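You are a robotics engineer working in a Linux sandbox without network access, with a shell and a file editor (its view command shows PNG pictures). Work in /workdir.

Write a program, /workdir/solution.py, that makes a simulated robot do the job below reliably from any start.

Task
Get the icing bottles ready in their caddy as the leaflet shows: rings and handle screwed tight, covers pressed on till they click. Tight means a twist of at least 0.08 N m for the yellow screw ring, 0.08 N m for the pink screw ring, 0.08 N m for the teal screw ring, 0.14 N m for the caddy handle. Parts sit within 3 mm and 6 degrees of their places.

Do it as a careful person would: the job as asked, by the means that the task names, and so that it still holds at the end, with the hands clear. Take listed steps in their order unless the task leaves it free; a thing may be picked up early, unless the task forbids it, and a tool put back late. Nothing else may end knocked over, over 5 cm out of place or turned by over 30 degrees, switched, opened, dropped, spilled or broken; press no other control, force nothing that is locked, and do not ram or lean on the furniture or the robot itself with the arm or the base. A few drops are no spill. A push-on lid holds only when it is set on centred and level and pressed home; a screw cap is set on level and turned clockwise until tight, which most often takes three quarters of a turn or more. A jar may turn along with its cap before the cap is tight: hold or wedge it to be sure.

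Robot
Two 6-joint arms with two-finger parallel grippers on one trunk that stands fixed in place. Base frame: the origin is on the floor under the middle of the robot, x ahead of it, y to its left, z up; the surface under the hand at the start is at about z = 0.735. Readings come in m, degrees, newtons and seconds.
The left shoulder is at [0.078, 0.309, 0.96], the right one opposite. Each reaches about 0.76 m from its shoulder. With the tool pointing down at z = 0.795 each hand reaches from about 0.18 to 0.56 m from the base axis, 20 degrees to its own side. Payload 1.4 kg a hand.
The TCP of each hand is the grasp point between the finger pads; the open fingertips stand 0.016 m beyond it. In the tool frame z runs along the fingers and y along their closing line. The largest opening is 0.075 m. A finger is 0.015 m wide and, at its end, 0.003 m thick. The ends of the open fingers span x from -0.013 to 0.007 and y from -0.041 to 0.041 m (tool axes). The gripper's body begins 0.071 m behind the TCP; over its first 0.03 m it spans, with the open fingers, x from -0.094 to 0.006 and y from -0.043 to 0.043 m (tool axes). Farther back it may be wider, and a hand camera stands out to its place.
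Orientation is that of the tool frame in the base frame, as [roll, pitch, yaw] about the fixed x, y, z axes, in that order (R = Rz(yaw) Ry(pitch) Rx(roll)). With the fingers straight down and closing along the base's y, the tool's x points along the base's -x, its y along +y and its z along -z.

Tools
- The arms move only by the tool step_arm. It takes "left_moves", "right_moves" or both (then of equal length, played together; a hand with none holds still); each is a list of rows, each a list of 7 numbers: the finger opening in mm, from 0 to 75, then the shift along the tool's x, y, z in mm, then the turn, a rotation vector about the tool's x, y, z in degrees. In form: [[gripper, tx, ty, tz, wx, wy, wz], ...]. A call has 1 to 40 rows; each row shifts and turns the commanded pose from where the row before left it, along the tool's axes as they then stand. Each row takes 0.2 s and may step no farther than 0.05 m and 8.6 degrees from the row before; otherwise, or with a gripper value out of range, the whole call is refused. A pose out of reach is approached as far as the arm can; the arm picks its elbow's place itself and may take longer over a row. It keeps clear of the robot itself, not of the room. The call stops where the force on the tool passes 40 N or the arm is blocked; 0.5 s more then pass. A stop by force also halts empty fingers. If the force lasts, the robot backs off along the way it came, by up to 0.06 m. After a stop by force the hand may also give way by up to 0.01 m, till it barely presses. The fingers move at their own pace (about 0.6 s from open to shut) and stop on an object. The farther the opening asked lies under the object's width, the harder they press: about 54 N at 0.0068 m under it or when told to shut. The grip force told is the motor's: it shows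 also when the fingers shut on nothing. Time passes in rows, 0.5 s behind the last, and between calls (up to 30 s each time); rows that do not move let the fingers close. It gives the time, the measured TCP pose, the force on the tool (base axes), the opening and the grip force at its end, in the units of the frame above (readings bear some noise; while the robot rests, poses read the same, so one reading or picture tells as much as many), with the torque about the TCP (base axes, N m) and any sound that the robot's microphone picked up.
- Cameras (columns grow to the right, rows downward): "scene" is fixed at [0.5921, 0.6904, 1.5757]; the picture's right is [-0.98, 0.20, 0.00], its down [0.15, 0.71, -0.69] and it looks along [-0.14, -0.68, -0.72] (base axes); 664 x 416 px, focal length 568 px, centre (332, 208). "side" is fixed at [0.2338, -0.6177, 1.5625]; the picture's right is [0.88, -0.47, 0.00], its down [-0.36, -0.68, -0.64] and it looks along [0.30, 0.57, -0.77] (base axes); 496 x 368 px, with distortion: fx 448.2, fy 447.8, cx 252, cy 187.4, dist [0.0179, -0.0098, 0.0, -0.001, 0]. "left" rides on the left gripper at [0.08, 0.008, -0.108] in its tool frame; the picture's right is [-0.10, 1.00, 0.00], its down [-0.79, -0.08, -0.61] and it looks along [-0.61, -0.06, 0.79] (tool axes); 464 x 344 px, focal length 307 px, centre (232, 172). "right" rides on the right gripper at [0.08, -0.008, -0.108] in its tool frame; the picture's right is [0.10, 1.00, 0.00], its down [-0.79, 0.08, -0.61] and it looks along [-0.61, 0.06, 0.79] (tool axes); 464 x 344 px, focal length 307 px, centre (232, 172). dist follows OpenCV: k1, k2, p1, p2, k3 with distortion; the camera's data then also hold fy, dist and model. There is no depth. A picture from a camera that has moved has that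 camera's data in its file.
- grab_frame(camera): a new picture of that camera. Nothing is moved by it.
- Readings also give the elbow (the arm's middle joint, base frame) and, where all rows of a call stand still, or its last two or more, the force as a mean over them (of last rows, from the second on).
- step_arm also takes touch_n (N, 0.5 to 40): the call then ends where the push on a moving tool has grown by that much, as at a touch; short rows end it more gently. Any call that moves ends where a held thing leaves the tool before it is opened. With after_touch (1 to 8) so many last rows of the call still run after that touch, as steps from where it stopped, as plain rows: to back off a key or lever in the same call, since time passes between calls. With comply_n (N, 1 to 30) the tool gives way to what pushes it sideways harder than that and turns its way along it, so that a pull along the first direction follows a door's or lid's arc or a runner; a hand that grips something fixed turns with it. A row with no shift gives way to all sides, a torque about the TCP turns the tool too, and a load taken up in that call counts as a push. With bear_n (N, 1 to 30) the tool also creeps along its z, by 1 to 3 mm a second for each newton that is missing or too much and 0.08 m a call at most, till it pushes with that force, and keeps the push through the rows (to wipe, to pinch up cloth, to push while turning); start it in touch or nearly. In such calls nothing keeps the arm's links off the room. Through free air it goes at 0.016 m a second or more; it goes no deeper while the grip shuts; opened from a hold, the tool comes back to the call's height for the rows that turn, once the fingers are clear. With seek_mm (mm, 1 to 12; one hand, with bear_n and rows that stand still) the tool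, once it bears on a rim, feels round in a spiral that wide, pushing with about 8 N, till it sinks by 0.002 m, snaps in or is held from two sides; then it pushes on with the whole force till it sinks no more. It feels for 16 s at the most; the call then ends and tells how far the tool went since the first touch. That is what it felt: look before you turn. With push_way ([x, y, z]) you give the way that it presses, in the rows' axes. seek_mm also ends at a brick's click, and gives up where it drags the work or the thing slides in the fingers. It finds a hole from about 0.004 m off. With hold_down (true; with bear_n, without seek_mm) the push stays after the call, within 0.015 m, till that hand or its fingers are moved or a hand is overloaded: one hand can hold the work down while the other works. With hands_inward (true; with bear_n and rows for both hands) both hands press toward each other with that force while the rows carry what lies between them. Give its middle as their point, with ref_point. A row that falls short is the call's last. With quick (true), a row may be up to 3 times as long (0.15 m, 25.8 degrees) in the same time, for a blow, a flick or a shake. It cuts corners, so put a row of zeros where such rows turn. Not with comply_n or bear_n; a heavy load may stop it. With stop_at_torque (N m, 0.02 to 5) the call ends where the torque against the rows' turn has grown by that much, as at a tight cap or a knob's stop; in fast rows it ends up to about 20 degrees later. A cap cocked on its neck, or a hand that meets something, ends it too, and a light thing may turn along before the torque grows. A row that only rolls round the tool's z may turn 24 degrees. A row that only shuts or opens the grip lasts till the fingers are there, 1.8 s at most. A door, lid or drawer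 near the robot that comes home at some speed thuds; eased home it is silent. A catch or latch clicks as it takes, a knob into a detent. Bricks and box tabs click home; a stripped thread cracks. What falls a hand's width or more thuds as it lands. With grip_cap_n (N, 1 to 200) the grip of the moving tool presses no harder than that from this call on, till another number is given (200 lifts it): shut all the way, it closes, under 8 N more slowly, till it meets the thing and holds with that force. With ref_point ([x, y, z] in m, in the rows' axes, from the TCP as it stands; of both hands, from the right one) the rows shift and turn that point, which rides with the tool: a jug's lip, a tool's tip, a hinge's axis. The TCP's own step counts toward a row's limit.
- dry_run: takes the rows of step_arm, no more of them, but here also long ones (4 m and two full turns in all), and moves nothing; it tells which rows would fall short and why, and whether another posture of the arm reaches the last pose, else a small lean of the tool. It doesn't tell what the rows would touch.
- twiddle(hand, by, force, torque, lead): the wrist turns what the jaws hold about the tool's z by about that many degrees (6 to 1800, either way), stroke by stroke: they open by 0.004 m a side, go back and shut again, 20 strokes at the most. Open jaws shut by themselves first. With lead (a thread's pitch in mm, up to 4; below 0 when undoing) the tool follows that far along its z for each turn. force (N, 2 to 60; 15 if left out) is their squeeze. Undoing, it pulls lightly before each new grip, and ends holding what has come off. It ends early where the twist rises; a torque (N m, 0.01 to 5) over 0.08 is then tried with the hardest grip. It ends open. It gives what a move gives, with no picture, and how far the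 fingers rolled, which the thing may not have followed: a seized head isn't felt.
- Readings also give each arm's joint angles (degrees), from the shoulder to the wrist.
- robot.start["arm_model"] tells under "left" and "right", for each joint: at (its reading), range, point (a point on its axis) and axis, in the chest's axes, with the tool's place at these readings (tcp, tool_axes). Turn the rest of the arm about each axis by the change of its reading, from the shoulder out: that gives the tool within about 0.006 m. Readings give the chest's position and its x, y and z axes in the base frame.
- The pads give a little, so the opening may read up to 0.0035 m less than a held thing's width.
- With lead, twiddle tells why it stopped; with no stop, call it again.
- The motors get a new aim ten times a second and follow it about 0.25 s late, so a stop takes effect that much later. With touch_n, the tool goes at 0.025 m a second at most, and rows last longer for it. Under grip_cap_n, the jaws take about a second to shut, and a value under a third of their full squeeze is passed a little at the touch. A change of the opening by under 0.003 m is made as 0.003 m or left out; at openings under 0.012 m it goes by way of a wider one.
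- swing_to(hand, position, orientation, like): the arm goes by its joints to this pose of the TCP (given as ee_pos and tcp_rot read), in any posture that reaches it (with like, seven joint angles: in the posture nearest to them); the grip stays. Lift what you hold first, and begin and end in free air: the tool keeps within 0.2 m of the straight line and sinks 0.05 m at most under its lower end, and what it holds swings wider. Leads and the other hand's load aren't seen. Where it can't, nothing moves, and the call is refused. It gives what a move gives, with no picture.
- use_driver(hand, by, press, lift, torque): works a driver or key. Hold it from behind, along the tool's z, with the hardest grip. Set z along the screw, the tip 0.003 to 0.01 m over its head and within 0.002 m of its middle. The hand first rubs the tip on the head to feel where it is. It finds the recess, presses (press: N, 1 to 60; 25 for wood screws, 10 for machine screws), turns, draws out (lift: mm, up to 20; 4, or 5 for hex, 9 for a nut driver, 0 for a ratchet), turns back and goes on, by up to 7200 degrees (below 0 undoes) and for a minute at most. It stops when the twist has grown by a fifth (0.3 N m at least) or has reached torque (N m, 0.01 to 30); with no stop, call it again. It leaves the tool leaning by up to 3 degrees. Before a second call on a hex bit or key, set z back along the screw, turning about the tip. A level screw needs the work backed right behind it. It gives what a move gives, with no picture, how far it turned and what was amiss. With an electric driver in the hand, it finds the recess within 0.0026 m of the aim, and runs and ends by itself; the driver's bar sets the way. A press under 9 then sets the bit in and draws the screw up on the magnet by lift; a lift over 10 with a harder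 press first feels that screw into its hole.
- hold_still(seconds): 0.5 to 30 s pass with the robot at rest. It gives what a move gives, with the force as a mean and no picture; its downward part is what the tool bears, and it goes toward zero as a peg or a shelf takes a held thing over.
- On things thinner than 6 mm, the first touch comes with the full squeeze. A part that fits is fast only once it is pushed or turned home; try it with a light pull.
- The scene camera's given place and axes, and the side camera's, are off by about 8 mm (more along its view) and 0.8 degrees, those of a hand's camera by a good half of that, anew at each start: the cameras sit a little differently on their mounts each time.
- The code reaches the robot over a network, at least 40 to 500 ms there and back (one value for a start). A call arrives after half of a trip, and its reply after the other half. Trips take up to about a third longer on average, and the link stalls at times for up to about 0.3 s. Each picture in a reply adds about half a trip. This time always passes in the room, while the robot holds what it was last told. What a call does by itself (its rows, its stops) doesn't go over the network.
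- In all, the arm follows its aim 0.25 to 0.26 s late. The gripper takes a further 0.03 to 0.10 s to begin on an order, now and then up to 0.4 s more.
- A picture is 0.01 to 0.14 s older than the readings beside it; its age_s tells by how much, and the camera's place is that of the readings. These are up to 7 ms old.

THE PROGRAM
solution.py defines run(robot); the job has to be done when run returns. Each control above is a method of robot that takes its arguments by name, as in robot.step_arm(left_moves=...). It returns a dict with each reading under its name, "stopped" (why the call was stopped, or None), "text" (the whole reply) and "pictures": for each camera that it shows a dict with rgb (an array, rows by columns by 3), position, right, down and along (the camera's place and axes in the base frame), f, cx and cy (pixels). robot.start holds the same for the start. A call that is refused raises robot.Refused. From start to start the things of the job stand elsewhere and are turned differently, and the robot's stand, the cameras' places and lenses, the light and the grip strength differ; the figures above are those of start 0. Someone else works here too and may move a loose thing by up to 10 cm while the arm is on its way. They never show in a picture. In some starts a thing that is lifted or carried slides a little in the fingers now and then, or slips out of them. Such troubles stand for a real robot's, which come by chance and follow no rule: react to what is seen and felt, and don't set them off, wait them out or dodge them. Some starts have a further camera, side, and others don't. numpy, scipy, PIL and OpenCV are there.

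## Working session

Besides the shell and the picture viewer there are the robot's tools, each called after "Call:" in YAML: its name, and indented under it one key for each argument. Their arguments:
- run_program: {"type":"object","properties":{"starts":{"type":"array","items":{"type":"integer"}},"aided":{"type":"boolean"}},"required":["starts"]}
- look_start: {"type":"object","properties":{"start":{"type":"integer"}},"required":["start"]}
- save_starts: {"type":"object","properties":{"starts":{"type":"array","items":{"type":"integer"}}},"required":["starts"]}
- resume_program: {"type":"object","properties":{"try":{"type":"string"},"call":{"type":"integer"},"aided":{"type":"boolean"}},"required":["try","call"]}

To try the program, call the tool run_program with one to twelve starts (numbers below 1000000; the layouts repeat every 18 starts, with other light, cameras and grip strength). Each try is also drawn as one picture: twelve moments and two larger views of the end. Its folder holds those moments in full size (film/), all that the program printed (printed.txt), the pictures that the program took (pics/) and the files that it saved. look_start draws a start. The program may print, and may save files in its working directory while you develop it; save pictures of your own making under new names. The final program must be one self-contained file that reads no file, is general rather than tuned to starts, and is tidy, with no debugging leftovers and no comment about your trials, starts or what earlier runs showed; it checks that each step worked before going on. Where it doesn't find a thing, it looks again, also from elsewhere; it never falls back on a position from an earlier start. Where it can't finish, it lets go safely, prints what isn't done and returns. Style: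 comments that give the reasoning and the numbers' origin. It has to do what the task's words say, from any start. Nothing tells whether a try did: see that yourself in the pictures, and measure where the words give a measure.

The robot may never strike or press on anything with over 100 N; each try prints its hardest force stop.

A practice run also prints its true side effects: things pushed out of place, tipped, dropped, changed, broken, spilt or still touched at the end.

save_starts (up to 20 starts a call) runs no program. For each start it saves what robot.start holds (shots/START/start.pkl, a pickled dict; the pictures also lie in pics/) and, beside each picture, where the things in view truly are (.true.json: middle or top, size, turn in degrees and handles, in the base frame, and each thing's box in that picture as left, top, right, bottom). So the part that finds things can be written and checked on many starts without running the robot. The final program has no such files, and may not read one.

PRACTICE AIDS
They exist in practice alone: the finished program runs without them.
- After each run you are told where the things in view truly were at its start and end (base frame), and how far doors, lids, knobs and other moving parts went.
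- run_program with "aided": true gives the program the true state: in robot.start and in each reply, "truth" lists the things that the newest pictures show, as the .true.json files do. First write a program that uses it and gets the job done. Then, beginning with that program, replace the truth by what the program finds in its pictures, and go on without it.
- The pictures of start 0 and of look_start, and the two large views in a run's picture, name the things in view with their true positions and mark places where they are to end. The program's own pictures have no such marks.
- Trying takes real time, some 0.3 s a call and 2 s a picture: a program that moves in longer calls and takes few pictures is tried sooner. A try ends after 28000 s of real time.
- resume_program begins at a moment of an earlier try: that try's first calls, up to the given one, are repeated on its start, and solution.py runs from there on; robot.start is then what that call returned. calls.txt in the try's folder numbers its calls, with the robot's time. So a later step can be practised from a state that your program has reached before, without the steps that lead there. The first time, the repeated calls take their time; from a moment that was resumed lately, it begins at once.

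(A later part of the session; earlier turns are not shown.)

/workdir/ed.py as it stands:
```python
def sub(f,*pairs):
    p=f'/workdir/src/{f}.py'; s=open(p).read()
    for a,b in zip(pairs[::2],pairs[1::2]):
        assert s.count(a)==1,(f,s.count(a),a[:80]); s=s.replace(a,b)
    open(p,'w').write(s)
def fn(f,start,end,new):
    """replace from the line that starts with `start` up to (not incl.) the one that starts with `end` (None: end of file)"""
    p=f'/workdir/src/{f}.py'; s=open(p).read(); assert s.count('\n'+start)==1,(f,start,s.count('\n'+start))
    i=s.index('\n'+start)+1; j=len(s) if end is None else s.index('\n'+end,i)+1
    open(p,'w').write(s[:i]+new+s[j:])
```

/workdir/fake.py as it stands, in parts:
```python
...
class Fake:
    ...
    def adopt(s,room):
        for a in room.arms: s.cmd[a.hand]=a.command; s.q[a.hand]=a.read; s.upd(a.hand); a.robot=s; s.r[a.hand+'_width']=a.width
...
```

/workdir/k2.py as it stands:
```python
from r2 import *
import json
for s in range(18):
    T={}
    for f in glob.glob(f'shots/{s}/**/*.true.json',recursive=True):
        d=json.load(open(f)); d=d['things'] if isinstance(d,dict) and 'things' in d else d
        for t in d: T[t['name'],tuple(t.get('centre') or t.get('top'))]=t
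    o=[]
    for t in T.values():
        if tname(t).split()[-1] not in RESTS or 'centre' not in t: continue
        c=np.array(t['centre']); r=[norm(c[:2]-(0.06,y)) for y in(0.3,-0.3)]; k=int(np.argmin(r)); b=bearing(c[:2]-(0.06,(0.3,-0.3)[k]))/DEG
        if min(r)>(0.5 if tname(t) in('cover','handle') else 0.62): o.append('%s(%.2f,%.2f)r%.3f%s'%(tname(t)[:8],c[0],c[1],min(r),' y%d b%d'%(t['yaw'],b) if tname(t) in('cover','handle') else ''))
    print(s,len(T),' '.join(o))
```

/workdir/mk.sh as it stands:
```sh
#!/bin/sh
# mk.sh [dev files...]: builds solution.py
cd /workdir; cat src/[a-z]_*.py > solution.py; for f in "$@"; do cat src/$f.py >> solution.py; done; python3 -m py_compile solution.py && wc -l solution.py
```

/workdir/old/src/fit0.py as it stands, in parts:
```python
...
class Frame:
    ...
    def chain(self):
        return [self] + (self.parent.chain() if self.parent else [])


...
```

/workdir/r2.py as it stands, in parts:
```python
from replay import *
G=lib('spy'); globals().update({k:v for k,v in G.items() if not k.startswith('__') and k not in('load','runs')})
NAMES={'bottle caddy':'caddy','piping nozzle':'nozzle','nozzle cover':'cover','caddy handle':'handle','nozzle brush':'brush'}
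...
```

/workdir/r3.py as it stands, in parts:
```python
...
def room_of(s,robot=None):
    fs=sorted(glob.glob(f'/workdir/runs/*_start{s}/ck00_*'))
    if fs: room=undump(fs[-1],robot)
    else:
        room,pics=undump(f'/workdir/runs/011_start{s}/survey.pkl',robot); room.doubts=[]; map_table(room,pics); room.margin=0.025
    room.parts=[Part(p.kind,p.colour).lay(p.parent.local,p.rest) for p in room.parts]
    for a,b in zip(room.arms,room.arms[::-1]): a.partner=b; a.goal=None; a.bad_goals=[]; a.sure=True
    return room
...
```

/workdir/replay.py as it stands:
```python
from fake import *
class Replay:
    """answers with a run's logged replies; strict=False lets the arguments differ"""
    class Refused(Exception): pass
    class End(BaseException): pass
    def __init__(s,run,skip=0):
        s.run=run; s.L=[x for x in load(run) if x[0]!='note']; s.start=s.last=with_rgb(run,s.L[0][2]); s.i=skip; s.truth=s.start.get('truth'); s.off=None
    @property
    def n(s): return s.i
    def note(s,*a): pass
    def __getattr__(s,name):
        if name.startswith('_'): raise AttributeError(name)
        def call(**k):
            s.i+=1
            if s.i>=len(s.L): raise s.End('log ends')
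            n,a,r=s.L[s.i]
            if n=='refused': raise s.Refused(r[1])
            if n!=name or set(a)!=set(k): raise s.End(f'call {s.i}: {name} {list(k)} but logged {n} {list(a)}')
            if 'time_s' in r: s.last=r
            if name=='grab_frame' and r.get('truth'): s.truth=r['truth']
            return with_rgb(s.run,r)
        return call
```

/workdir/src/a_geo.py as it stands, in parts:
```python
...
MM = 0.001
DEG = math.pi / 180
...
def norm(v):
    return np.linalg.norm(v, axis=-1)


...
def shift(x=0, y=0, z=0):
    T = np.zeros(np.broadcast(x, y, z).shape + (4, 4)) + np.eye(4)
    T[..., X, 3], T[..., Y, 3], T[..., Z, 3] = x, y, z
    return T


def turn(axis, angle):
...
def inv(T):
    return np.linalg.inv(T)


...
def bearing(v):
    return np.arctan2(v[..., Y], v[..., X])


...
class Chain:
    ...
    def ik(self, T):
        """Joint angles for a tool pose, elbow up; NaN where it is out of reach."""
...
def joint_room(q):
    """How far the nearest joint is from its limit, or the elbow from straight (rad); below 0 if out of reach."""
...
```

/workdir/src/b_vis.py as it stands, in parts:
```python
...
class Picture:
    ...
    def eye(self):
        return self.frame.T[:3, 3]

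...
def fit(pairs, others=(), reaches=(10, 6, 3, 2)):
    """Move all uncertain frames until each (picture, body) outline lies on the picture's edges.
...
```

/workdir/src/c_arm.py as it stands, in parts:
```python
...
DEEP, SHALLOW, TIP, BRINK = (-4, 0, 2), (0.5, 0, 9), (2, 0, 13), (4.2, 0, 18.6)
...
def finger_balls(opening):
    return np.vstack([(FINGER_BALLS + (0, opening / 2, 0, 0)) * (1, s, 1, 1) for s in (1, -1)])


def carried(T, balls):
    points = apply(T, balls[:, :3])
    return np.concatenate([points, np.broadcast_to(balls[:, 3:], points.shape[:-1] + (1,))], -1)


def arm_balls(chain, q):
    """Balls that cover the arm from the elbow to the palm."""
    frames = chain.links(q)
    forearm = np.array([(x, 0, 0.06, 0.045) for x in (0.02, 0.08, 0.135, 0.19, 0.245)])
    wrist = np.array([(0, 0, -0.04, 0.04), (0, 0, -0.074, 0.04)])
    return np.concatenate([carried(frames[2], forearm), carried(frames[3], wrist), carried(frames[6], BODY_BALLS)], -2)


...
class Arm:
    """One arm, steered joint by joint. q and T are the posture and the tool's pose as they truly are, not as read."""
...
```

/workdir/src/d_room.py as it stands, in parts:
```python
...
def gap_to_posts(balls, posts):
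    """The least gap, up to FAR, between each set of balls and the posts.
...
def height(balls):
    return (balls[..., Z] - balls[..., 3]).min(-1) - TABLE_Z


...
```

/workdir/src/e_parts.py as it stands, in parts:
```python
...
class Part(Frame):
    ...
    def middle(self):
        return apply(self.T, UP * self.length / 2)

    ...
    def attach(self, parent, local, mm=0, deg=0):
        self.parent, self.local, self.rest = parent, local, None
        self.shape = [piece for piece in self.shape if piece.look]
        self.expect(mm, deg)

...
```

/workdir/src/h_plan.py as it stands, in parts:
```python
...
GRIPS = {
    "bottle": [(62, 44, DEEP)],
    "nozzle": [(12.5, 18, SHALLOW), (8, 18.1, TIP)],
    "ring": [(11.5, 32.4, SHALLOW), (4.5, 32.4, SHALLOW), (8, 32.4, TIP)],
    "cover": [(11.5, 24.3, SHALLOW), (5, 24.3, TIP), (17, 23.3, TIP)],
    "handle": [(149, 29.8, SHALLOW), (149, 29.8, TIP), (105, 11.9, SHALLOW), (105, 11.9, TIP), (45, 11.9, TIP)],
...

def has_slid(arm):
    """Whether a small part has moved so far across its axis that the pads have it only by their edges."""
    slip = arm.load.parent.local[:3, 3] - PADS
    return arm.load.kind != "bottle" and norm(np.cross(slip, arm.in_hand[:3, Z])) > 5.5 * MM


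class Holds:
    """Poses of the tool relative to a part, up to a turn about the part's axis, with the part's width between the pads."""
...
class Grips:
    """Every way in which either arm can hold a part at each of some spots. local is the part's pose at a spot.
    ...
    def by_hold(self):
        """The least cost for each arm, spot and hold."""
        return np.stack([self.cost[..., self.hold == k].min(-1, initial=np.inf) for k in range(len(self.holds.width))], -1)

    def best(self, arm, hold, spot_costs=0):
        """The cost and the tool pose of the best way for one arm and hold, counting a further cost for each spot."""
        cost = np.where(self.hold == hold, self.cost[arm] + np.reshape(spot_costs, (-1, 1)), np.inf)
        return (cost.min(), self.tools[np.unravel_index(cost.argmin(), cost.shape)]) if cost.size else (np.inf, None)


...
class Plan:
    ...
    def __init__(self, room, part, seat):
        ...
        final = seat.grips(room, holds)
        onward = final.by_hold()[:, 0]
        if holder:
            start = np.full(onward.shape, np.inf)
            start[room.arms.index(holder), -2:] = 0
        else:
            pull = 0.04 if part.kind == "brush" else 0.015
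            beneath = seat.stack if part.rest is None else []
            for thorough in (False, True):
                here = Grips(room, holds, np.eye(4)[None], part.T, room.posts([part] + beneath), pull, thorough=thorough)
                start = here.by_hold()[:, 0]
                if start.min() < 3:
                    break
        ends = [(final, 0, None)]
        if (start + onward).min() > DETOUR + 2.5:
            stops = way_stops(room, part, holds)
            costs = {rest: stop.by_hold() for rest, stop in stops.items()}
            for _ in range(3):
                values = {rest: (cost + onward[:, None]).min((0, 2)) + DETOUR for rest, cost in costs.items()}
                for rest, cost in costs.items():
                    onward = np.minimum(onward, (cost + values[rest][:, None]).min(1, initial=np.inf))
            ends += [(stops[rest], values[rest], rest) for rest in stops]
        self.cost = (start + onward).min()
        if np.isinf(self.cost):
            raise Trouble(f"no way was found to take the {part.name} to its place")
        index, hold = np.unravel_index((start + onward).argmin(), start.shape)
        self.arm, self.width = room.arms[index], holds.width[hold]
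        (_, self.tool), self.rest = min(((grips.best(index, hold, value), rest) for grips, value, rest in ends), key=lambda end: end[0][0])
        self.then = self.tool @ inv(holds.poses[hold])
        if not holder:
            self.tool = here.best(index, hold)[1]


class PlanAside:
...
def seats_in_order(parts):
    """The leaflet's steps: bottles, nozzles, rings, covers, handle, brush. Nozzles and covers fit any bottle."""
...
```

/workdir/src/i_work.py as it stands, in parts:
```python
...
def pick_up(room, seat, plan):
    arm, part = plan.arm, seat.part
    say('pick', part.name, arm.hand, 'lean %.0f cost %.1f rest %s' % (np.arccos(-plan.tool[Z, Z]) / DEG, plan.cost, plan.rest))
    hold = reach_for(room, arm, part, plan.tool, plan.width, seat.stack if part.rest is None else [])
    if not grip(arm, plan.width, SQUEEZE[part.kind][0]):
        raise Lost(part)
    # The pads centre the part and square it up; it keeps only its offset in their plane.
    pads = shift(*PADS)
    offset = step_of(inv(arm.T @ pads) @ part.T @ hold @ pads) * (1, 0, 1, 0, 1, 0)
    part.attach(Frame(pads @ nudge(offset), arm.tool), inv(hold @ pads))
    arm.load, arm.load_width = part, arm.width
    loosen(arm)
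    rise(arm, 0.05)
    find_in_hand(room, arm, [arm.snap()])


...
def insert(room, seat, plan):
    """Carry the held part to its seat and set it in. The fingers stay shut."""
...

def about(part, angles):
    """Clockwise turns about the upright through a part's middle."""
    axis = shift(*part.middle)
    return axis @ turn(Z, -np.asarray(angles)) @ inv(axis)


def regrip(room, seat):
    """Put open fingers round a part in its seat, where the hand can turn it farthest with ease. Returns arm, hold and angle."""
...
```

```bash
cd /workdir; cat > k3.py <<'EOF'
from r3 import *
room=room_of(2); seats=seats_in_order(room.parts)
for s in seats[:9]: s.part.attach(s,np.eye(4))
seat=seats[9]; part=seat.part; print(part.middle.round(3).tolist(),bearing(part.T[:3,2])/DEG,part.rest, [round(float(bearing(part.middle-a.chain.base[:3,3])/DEG)) for a in room.arms],[round(float(norm((part.middle-a.chain.base[:3,3])[:2])),3) for a in room.arms])
holds=Holds(part); print(len(holds.width),holds.width[-3:],holds.cost[-3:])
posts=room.posts([part])
here=Grips(room,holds,np.eye(4)[None],part.T,posts,0.015,thorough=True); st=here.by_hold()[:,0]
print(np.isfinite(st).sum(1), st.min(1), st.argmin(1))
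for ai,a in enumerate(room.arms):
  for k in (len(holds.width)-2,len(holds.width)-1):
    T=here.tools[0][here.hold==k]; q=a.chain.ik(T); r=joint_room(q); r2=joint_room(a.chain.ik(shift(0,0,0.015)@T))
    for t,qq,x,y in zip(T,q,r,r2):
        if x>-0.5:
            bulk=arm_balls(a.chain,qq); fing=carried(t,finger_balls(0.031+0.014))
            print(ai,k,'lean %.0f room %.1f %.1f hb %.1f hf %.1f gap %.1f'%(np.arccos(-t[2,2])/DEG,x/DEG,y/DEG,height(bulk)/MM,height(fing)/MM,gap_to_posts(np.vstack([bulk,fing]),posts)/MM))
for p in posts[4:]: print(np.round(p,3).tolist())
EOF
python3 k3.py | head -60
```

```text
[0.725, 0.048, 0.745] 158.42243991104684 0 [-21, 28] [0.707, 0.754]
272 [0.0 0.0 0.0] [ 2  2 10]
[0 0] [inf inf] [0 0]
[1.01, -1.0, 1.01, 1.0, 0.25, 1.1]
[0.2, -0.7, 0.6, -0.7, 0.2, 0.94]
[0.594, -0.486, 0.594, -0.478, 0.024, 0.773]
[0.549, -0.402, 0.555, -0.402, 0.008, 0.773]
[0.498, -0.586, 0.578, -0.586, 0.02, 0.773]
[0.5, -0.492, 0.5, -0.48, 0.022, 0.773]
[0.429, -0.428, 0.439, -0.428, 0.018, 0.773]
[0.42, 0.296, 0.496, 0.296, 0.022, 0.773]
[0.41, -0.586, 0.43, -0.586, 0.02, 0.773]
[0.539, 0.035, 0.539, 0.035, 0.094, 0.766]
[0.539, 0.035, 0.539, 0.035, 0.004, 0.778]
[0.591, 0.035, 0.591, 0.035, 0.028, 0.825]
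[0.591, 0.035, 0.591, 0.035, 0.012, 0.838]
[0.591, 0.035, 0.591, 0.035, 0.008, 0.846]
[0.513, 0.08, 0.513, 0.08, 0.028, 0.825]
[0.513, 0.08, 0.513, 0.08, 0.012, 0.838]
[0.513, 0.08, 0.513, 0.08, 0.008, 0.846]
[0.513, -0.01, 0.513, -0.01, 0.028, 0.825]
[0.513, -0.01, 0.513, -0.01, 0.012, 0.838]
[0.513, -0.01, 0.513, -0.01, 0.008, 0.846]
[0.441, 0.296, 0.441, 0.296, 0.006, 0.807]
[0.441, 0.296, 0.441, 0.296, 0.006, 0.828]
[0.441, 0.296, 0.441, 0.296, 0.006, 0.851]
[0.597, 0.395, 0.603, 0.38, 0.008, 0.752]
[0.598, 0.391, 0.653, 0.264, 0.006, 0.756]
[0.653, 0.265, 0.657, 0.256, 0.015, 0.766]
[0.591, 0.035, 0.591, 0.035, 0.016, 0.852]
[0.513, 0.08, 0.513, 0.08, 0.016, 0.852]
[0.513, -0.01, 0.513, -0.01, 0.016, 0.852]
[0.499, -0.236, 0.482, -0.229, 0.012, 0.759]
[0.336, -0.114, 0.347, -0.129, 0.012, 0.759]
[0.591, 0.035, 0.591, 0.035, 0.011, 0.839]
[0.591, 0.035, 0.591, 0.035, 0.009, 0.871]
[0.513, 0.08, 0.513, 0.08, 0.011, 0.839]
[0.513, 0.08, 0.513, 0.08, 0.009, 0.871]
[0.513, -0.01, 0.513, -0.01, 0.011, 0.839]
[0.513, -0.01, 0.513, -0.01, 0.009, 0.871]
```

```bash
cd /workdir; cat > k3.py <<'EOF'
from r3 import *
room=room_of(2); seats=seats_in_order(room.parts)
for s in seats[:9]: s.part.attach(s,np.eye(4))
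seat=seats[9]; part=seat.part
holds=Holds(part)
posts=room.posts([part])
here=Grips(room,holds,np.eye(4)[None],part.T,posts,0.015,thorough=True)
a=room.arms[0]; T=here.tools[0]; q=a.chain.ik(T); r=joint_room(q); r2=joint_room(a.chain.ik(shift(0,0,0.015)@T))
ok=np.nonzero(r>0)[0]; print(len(ok))
rows=[]
for i in ok:
    t,qq=T[i],q[i]; w=holds.width[here.hold[i]]
    bulk=arm_balls(a.chain,qq); fing=carried(t,finger_balls(w+0.014))
    rows.append((here.hold[i],w/MM,np.arccos(-t[2,2])/DEG,t[2,1]*100,r[i]/DEG,r2[i]/DEG,height(bulk)/MM,height(fing)/MM,gap_to_posts(np.vstack([bulk,fing]),posts)/MM,gap_to_posts(np.vstack([bulk,fing]),posts[:13])/MM))
R=np.array(rows); print('hold w lean slope room room2 hb hf gap gapfix'); print(R[np.abs(R[:,3])<2][:40])
print(part.T[:3,3],part.T[:3,2])
EOF
python3 k3.py | head -60; python3 k2.py | sed -n 3p
```

```text
1195
hold w lean slope room room2 hb hf gap gapfix
[[ 35.0  24.3  57.0   0.0   4.9   5.6  -7.2   2.8 -32.1  15.9]
 [ 36.0  24.3  61.0   0.0  10.6  11.1 -17.8   3.0 -31.9  15.9]
 [ 37.0  24.3  65.0   0.0  14.1  14.7 -28.4   3.3 -31.6  16.0]
 [ 38.0  24.3  69.0   0.0  16.5  17.2 -38.9   3.5 -31.0  16.1]
 [ 39.0  24.3  73.0   0.0  18.2  19.0 -49.1   3.8 -30.1  16.3]
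 [ 40.0  24.3  77.0   0.0  19.3  20.2 -59.2   4.1 -28.8  16.4]
 [ 41.0  24.3  81.0   0.0  19.9  20.9 -69.0   4.4 -27.1  16.6]
 [ 42.0  24.3  85.0   0.0  19.9  21.1 -78.5   4.8 -25.0  16.8]
 [ 43.0  24.3  89.0   0.0  19.4  20.8 -87.6   5.1 -22.2  17.1]
 [ 44.0  24.3  93.0   0.0  18.4  19.9 -96.2   2.2 -26.4  17.0]
 [125.0  24.3  57.0   0.0   1.8   2.6  -3.0   7.1 -31.0  12.3]
 [126.0  24.3  61.0   0.0   9.0   9.6 -13.8   7.1 -30.9  12.5]
 [127.0  24.3  65.0   0.0  13.0  13.6 -24.6   7.1 -30.5  12.8]
 [128.0  24.3  69.0   0.0  15.7  16.4 -35.2   7.1 -29.9  13.1]
 [129.0  24.3  73.0   0.0  17.5  18.3 -45.7   7.2 -29.0  13.4]
 [130.0  24.3  77.0   0.0  18.7  19.6 -56.0   7.2 -27.7  13.7]
 [131.0  24.3  81.0   0.0  19.4  20.4 -66.1   7.3 -26.0  14.1]
 [132.0  24.3  85.0   0.0  19.5  20.6 -75.8   7.4 -23.7  14.4]
 [133.0  24.3  89.0   0.0  19.0  20.3 -85.2   7.5 -20.9  14.8]
 [134.0  24.3  93.0   0.0  18.0  19.5 -94.2   4.3 -24.7  14.7]
 [214.0  23.3  53.0   0.0   1.6   2.2   6.4   5.6 -24.3  23.3]
 [215.0  23.3  57.0   0.0   9.6  10.0  -4.4   5.6 -33.7  23.5]
 [216.0  23.3  61.0   0.0  13.9  14.4 -15.3   5.6 -33.6  23.8]
 [217.0  23.3  65.0   0.0  17.0  17.5 -26.0   5.6 -33.4  24.1]
 [218.0  23.3  69.0   0.0  19.2  19.8 -36.7   5.7 -33.1  24.4]
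 [219.0  23.3  73.0   0.0  20.8  21.5 -47.2   5.7 -32.5  24.7]
 [220.0  23.3  77.0   0.0  21.8  22.6 -57.5   5.8 -31.7  25.0]
 [221.0  23.3  81.0   0.0  22.3  23.3 -67.5   5.8 -30.5  25.3]
 [222.0  23.3  85.0   0.0  22.3  23.4 -77.3   5.9 -28.9  25.7]
 [223.0  23.3  89.0   0.0  21.9  23.1 -86.7   6.0 -26.7  26.0]
 [224.0  23.3  93.0   0.0  20.9  22.3 -95.6   2.8 -30.0  26.0]]
[0.7 0.0 0.7] [-0.9  0.4 -0.1]
2 16 teal rin(0.73,-0.21)r0.679 cover(0.72,0.05)r0.711 y-112 b-20 handle(0.62,0.32)r0.566 y41 b2
```

Call:
look_start:
  start: 2

```text
time_s: 0.0
left_ee_pos: [0.3548, 0.1773, 0.9592]
left_tcp_rot: [-179.9, 0.8, 179.5]
left_contact_force: [0.9, 0.2, 0.5]
left_wrist_torque: [0.0, 0.01, 0.0]
left_width: 0.075
left_grip_force: 0.0
left_joint angles: [20.1, 18.8, 0.0, 87.2, 73.2, 90.2, 19.5]
left_elbow: [0.1591, 0.264, 1.2099]
right_ee_pos: [0.2623, -0.4638, 1.0135]
right_tcp_rot: [-179.7, -0.3, 179.3]
right_contact_force: [0.9, -0.6, -0.9]
right_wrist_torque: [-0.01, 0.0, 0.0]
right_width: 0.075
right_grip_force: 0.0
right_joint angles: [-33.5, 5.6, 0.0, 91.1, 83.3, 90.4, -32.8]
right_elbow: [0.098, -0.3249, 1.2229]
chest position: [0.0001, 0.0, 0.9599]
chest axes: [[1.0, 0.0004, 0.0], [-0.0004, 1.0, 0.0], [0.0, 0.0, 1.0]]
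pictures: runs/017_start2/pics/000_scene.png, runs/017_start2/pics/000_right.png, runs/017_start2/pics/000_left.png, runs/017_start2/pics/000_side.png
```

View /workdir/runs/017_start2/pics/000_scene.png

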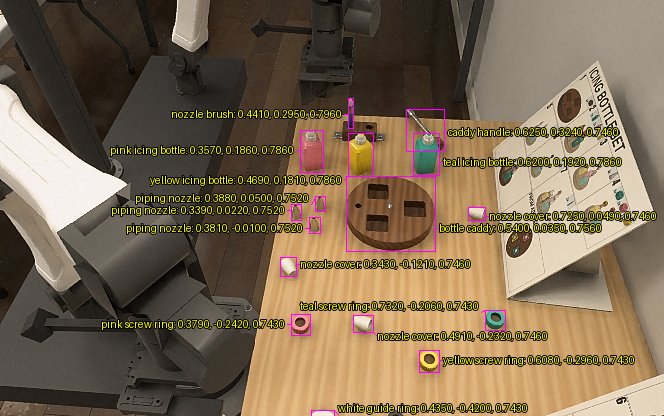

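View /workdir/runs/017_start2/pics/000_side.png

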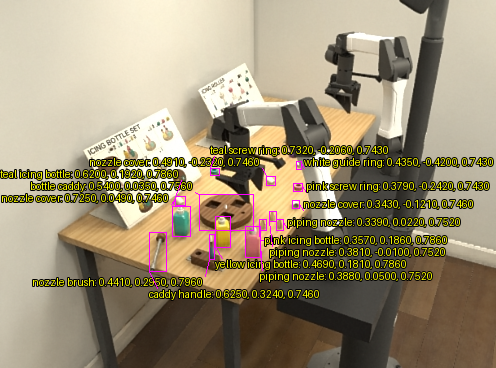

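```bash
cd /workdir; cat > k3.py <<'EOF'
from r3 import *
room=room_of(2); seats=seats_in_order(room.parts)
for s in seats[:9]: s.part.attach(s,np.eye(4))
seat=seats[9]; part=seat.part
GRIPS['cover']+=[(23,21,TIP),(17,23.3,BRINK),(23,21,BRINK)]
holds=Holds(part)
posts=room.posts([part])
a=room.arms[0]
for ang in (-30,-20,-10,0,10,20,30,40):
  here=Grips(room,holds,about(part,[ang*DEG]),part.T,posts,0.015,thorough=True)
  T=here.tools[0]; q=a.chain.ik(T); r=joint_room(q)
  ok=np.nonzero(r>0)[0]
  w=holds.width[here.hold[ok]]
  bulk=arm_balls(a.chain,q[ok]); fing=carried(T[ok],finger_balls(0.024+0.014))
  gap=gap_to_posts(np.concatenate([bulk,fing],1),posts)
  R=np.column_stack([here.hold[ok],w/MM,holds.cost[here.hold[ok]],np.arccos(-T[ok,2,2])/DEG,T[ok,2,1]*100,r[ok]/DEG,height(bulk)/MM,height(fing)/MM,gap/MM,here.cost[0,0,ok]])
  m=np.min([R[:,5]*2,R[:,6],R[:,7]*3,R[:,8]],0)
  print(ang); print(R[np.argsort(-m)[:3]])
EOF
python3 k3.py | head -60
```

```text
-30
[[481.0  21.0  10.0  53.3 -58.3   8.2  26.7  -1.8  -6.1   inf]
 [480.0  21.0  10.0  51.9 -61.1   0.3  33.4  -2.3  -1.9   inf]
 [391.0  23.3  10.0  55.8 -63.8   7.4  24.3  -2.3  -6.5   inf]]
-20
[[482.0  21.0  10.0  50.2 -40.4   1.8  25.1   2.0  -5.7   inf]
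 [482.0  21.0  10.0  51.1 -43.5   3.4  24.0   1.3  -6.7   inf]
 [482.0  21.0  10.0  52.0 -46.6   4.6  22.9   0.6  -7.8   inf]]
-10
[[483.0  21.0  10.0  49.8 -17.2   0.7  19.9   6.7 -10.8   inf]
 [483.0  21.0  10.0  50.2 -20.6   1.8  19.4   6.0 -11.4   inf]
 [483.0  21.0  10.0  50.6 -24.0   2.6  18.8   5.3 -11.9   inf]]
0
[[484.0  21.0  10.0  60.2 -52.6   0.5   1.9  -1.1 -15.0   inf]
 [484.0  21.0  10.0  59.4 -49.6   1.8   2.7  -0.4 -16.2   inf]
 [395.0  23.3  10.0  66.7 -63.8   2.3  -9.5  -3.0 -17.3   inf]]
10
[[484.0  21.0  10.0  53.5 -13.8   1.5   9.5   7.2  -0.7   inf]
 [395.0  23.3  10.0  57.9 -20.6   4.7  -1.5   6.3  -1.1   inf]
 [485.0  21.0  10.0  57.7 -17.2   9.0  -1.8   6.2  -1.3   inf]]
20
[[484.0  21.0  10.0  53.3  10.4   6.2   9.9   7.9  12.4   8.7]
 [484.0  21.0  10.0  53.5  13.8   7.7   9.5   7.2   9.7   8.8]
 [484.0  21.0  10.0  53.1   6.9   4.5  10.2   8.6  15.1   9.1]]
30
[[483.0  21.0  10.0  51.1  27.4   4.5  18.1   4.6  11.3   9.6]
 [484.0  21.0  10.0  53.7  17.2   4.4   9.1   6.5  19.6   9.5]
 [394.0  23.3  10.0  54.5  24.0   5.9   8.8   5.8  14.5   9.3]]
40
[[483.0  21.0  10.0  52.3  33.9   5.4  16.7   3.2  10.6   9.9]
 [393.0  23.3  10.0  53.0  37.2   5.4  16.7   3.2   8.0  10.7]
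 [394.0  23.3  10.0  55.4  30.7   5.2   7.7   4.4  14.4  10.1]]
```

```bash
cd /workdir; cat > tmp/e2.py <<'EOF'
import sys; sys.path.insert(0,'/workdir')
from ed import *
sub('h_plan','''(17, 23.3, TIP)],''','''(17, 23.3, TIP), (23, 20, BRINK)],''',
'''            for thorough in (False, True):
                here = Grips(room, holds, np.eye(4)[None], part.T, room.posts([part] + beneath), pull, thorough=thorough)
                start = here.by_hold()[:, 0]
                if start.min() < 3:
                    break
''','''            # If there is no other way, a small part is taken askew: the closing pads turn it square.
            for thorough, skew in [(False, 0), (True, 0)] + [(True, skew) for skew in (20, -20, 30, -30) if part.length < 0.04]:
                squared = about(part, skew * DEG) @ part.T
                here = Grips(room, holds, np.eye(4)[None], squared, room.posts([part] + beneath), pull, thorough=thorough)
                start = here.by_hold()[:, 0]
                if start.min() < (12 if thorough else 3):
                    break
''','''            self.tool = here.best(index, hold)[1]
''','''            self.tool = here.best(index, hold)[1]
            self.in_hand = inv(self.tool) @ squared
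''','''def has_slid(arm):''','''def about(part, angles):
    """Clockwise turns about the upright through a part's middle."""
    axis = shift(*part.middle)
    return axis @ turn(Z, -np.asarray(angles)) @ inv(axis)


def has_slid(arm):''')
sub('i_work','''def about(part, angles):
    """Clockwise turns about the upright through a part's middle."""
    axis = shift(*part.middle)
    return axis @ turn(Z, -np.asarray(angles)) @ inv(axis)


''','','arm.tool), inv(hold @ pads))','arm.tool), inv(pads) @ plan.in_hand)')
EOF
python3 tmp/e2.py; cat > r5.py <<'EOF'
from r3 import *
os.chdir('/workdir/tmp'); f=Fake(G,0); f.truth=None; f.r['time_s']=0; f.seen={}
room=room_of(sys.argv[1],f); f.adopt(room)
def examine(room,pictures,parts,reaches=None):
    pairs=[(p,b) for b in parts for p in pictures]; fit(pairs,room.parts,()); return {p:1 for p in parts}
G['examine']=examine; _fit=G['fit']; G['fit']=lambda pairs,others=(),reaches=():_fit(pairs,others,())
def grip(arm,width,sq): arm.set_fingers(width); return True
G['grip']=grip; f.r.update({h+'_grip_force':0 for h in('left','right')}); G['dump']=lambda *a:0; f.r['heard']='snap'
_sf=Arm.set_fingers
def set_fingers(arm,opening,**k): _sf(arm,arm.width if arm.load and opening==0 else opening,**k)
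Arm.set_fingers=set_fingers
_stroke=G['stroke']
def stroke(arm,seat,angle):
    f.r[arm.hand+'_wrist_torque']=[0,0,0.5*(seat.turned>seat.thread)]; return _stroke(arm,seat,angle)
G['stroke']=stroke; G['Room']=lambda r:room; G['survey']=lambda r:[]; G['_log'][0]=open('/workdir/tmp/say%s.txt'%sys.argv[1],'w')
t=time.time(); G['run'](f); print(f.t,f.n,time.time()-t)
EOF
(timeout 570 python3 r5.py 2 > tmp/o1.txt 2>&1 &  timeout 570 python3 r5.py 5 > tmp/o2.txt 2>&1; wait); cat tmp/o1.txt tmp/o2.txt; grep -v "turn \|in hand\|  over\|  seen\|  at \|  entered\|  slid\|  dropped\|  lead\|grip width" tmp/say2.txt | cut -c1-130 | tail -75
```

```text
Traceback (most recent call last):
  File "/workdir/r5.py", line 16, in <module>
    t=time.time(); G['run'](f); print(f.t,f.n,time.time()-t)
                   ~~~~~~~~^^^
  File "/workdir/src/j_job.py", line 117, in run
    say_step(room, seats)
    ^^^^^^^^
NameError: name 'say_step' is not defined. Did you mean: 'way_stops'?
Traceback (most recent call last):
  File "/workdir/r5.py", line 16, in <module>
    t=time.time(); G['run'](f); print(f.t,f.n,time.time()-t)
                   ~~~~~~~~^^^
  File "/workdir/src/j_job.py", line 117, in run
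    say_step(room, seats)
    ^^^^^^^^
NameError: name 'say_step' is not defined. Did you mean: 'way_stops'?
```

```bash
cd /workdir; sed -i "s/G=lib('spy'); globals/G=lib('spy','go'); globals/" r2.py; sed -i "s/G\['run'\](f)/G['_run'](f)/" r5.py
(timeout 570 python3 r5.py 2 > tmp/o1.txt 2>&1 &  timeout 570 python3 r5.py 5 > tmp/o2.txt 2>&1; wait); cat tmp/o1.txt tmp/o2.txt; grep -v "turn \|in hand\|  over\|  seen\|  at \|  entered\|  slid\|  dropped\|  lead\|grip width\|final" tmp/say2.txt | cut -c1-130 | tail -75
```

```text
Done: every part is in its place, screwed tight or clicked on.
2167.9000000001797 790 128.16665029525757
Done: every part is in its place, screwed tight or clicked on.
2097.000000000234 722 139.85629653930664
== step 1 yellow bottle t 65 call 22
pick yellow bottle left lean 16 cost 0.9 rest None
  watch d 0.27 angle 93 az -88 elev 10 shown 1.00 arm 0.0 cost 3.8
  watch d 0.27 angle 91 az -86 elev 6 shown 1.00 arm 0.0 cost 3.3
== step 2 teal bottle t 119 call 45
pick teal bottle left lean 28 cost 1.7 rest None
  watch d 0.27 angle 86 az -98 elev 10 shown 1.00 arm 0.0 cost 4.2
  watch d 0.27 angle 85 az -97 elev 6 shown 1.00 arm 0.0 cost 3.3
== step 3 nozzle t 183 call 69
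pick nozzle left lean 32 cost 2.0 rest None
  watch d 0.33 angle 56 az -158 elev 10 shown 0.75 arm 0.0 cost 7.3
  watch d 0.30 angle 101 az -108 elev 16 shown 0.75 arm 0.0 cost 5.7
  watch d 0.30 angle 93 az -108 elev 17 shown 1.00 arm 0.0 cost 3.1
== step 4 nozzle t 242 call 91
pick nozzle left lean 16 cost 0.8 rest None
  watch d 0.30 angle 71 az -138 elev 16 shown 0.75 arm 0.0 cost 6.1
  watch d 0.30 angle 110 az -88 elev 16 shown 0.62 arm 0.0 cost 6.9
  watch d 0.30 angle 99 az -88 elev 17 shown 1.00 arm 0.0 cost 3.1
== step 5 nozzle t 303 call 114
pick nozzle right lean 24 cost 1.1 rest None
  watch d 0.30 angle 100 az 107 elev 10 shown 0.75 arm 0.0 cost 6.0
  watch d 0.30 angle 64 az 147 elev 10 shown 0.75 arm 0.0 cost 6.7
  watch d 0.30 angle 64 az 148 elev 11 shown 1.00 arm 0.0 cost 3.8
== step 6 pink ring t 365 call 138
pick pink ring left lean 40 cost 2.4 rest None
  watch d 0.30 angle 81 az -107 elev 22 shown 0.88 arm 0.0 cost 4.9
  regrip left lean 45 angle 90 cost 3.2
  watch d 0.30 angle 84 az -107 elev 22 shown 1.00 arm 0.0 cost 4.1
== step 7 yellow ring t 739 call 275
pick yellow ring right lean 36 cost 2.1 rest None
  watch d 0.30 angle 82 az 157 elev 10 shown 1.00 arm 0.0 cost 4.6
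  regrip left lean 20 angle 120 cost 1.9
  watch d 0.30 angle 81 az -87 elev 22 shown 1.00 arm 0.0 cost 4.2
== step 8 teal ring t 1065 call 386
pick teal ring right lean 48 cost 4.0 rest None
  watch d 0.30 angle 83 az 157 elev 16 shown 0.88 arm 0.0 cost 5.1
  regrip right lean 35 angle 120 cost 2.5
  watch d 0.30 angle 98 az 117 elev 16 shown 1.00 arm 0.0 cost 4.3
== step 9 cover t 1391 call 498
pick cover left lean 54 cost 14.9 rest 1
  put down [ 0.1  0.0 -0.0] [-0.1  0.6 -2.2] [0.1 0.3 0.5]
pick cover left lean 36 cost 1.9 rest None
  watch d 0.27 angle 93 az -118 elev 10 shown 0.88 arm 0.0 cost 4.9
   press 22 [-13.8   7.1 -31.3] [2.2 4.4 0.0] - snap None
  watch d 0.28 angle 87 az -118 elev 15 shown 1.00 arm 0.0 cost 2.9
== step 10 cover t 1499 call 537
pick cover right lean 5 cost 6.1 rest 0
  put down [-0.1 -0.1 -0.1] [ 0.8 -0.2 -2.1] [0.5 0.2 1.1]
pick cover right lean 33 cost 3.2 rest None
  watch d 0.30 angle 97 az 107 elev 16 shown 0.75 arm 0.0 cost 5.8
  NO ENTRY
  NO ENTRY
  NO ENTRY
   press 22 [-11.9  -8.1 -32.7] [-3.0  3.8  0.9] - snap None
  watch d 0.31 angle 94 az 107 elev 21 shown 1.00 arm 0.0 cost 3.1
== step 11 cover t 1630 call 588
pick cover right lean 33 cost 3.1 rest None
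  watch d 0.30 angle 97 az 117 elev 16 shown 0.75 arm 0.0 cost 5.6
  NO ENTRY
  NO ENTRY
  NO ENTRY
   press 22 [-12.4  -8.5 -28.5] [-2.5  3.8 -0.0] - snap None
  watch d 0.31 angle 91 az 117 elev 21 shown 1.00 arm 0.0 cost 3.1
== step 12 handle t 1718 call 625
pick handle left lean 13 cost 6.3 rest 0
  put down [-0.2 -0.3 -0.0] [ 1.7 -0.5 -0.5] [0.1 0.3 0.5]
pick handle left lean 31 cost 2.5 rest None
  watch d 0.48 angle 90 az -157 elev 28 shown 0.88 arm 0.0 cost 6.8
  watch d 0.27 angle 90 az -88 elev 16 shown 0.88 arm 0.0 cost 4.7
  regrip left lean 40 angle 90 cost 2.9
  watch d 0.30 angle 90 az -97 elev 22 shown 1.00 arm 0.0 cost 4.1
== step 13 brush t 2089 call 764
pick brush left lean 8 cost 1.1 rest None
  watch d 0.33 angle 81 az -88 elev 10 shown 1.00 arm 0.0 cost 5.0
  watch d 0.33 angle 95 az -88 elev 4 shown 1.00 arm 0.0 cost 3.9
```

```bash
cd /workdir; ./mk.sh spy go; cp -r src old/src_018; df -h /workdir | tail -1
```

```text
2255 solution.py
/dev/vda        252G  7.1G   75G   9% /
```

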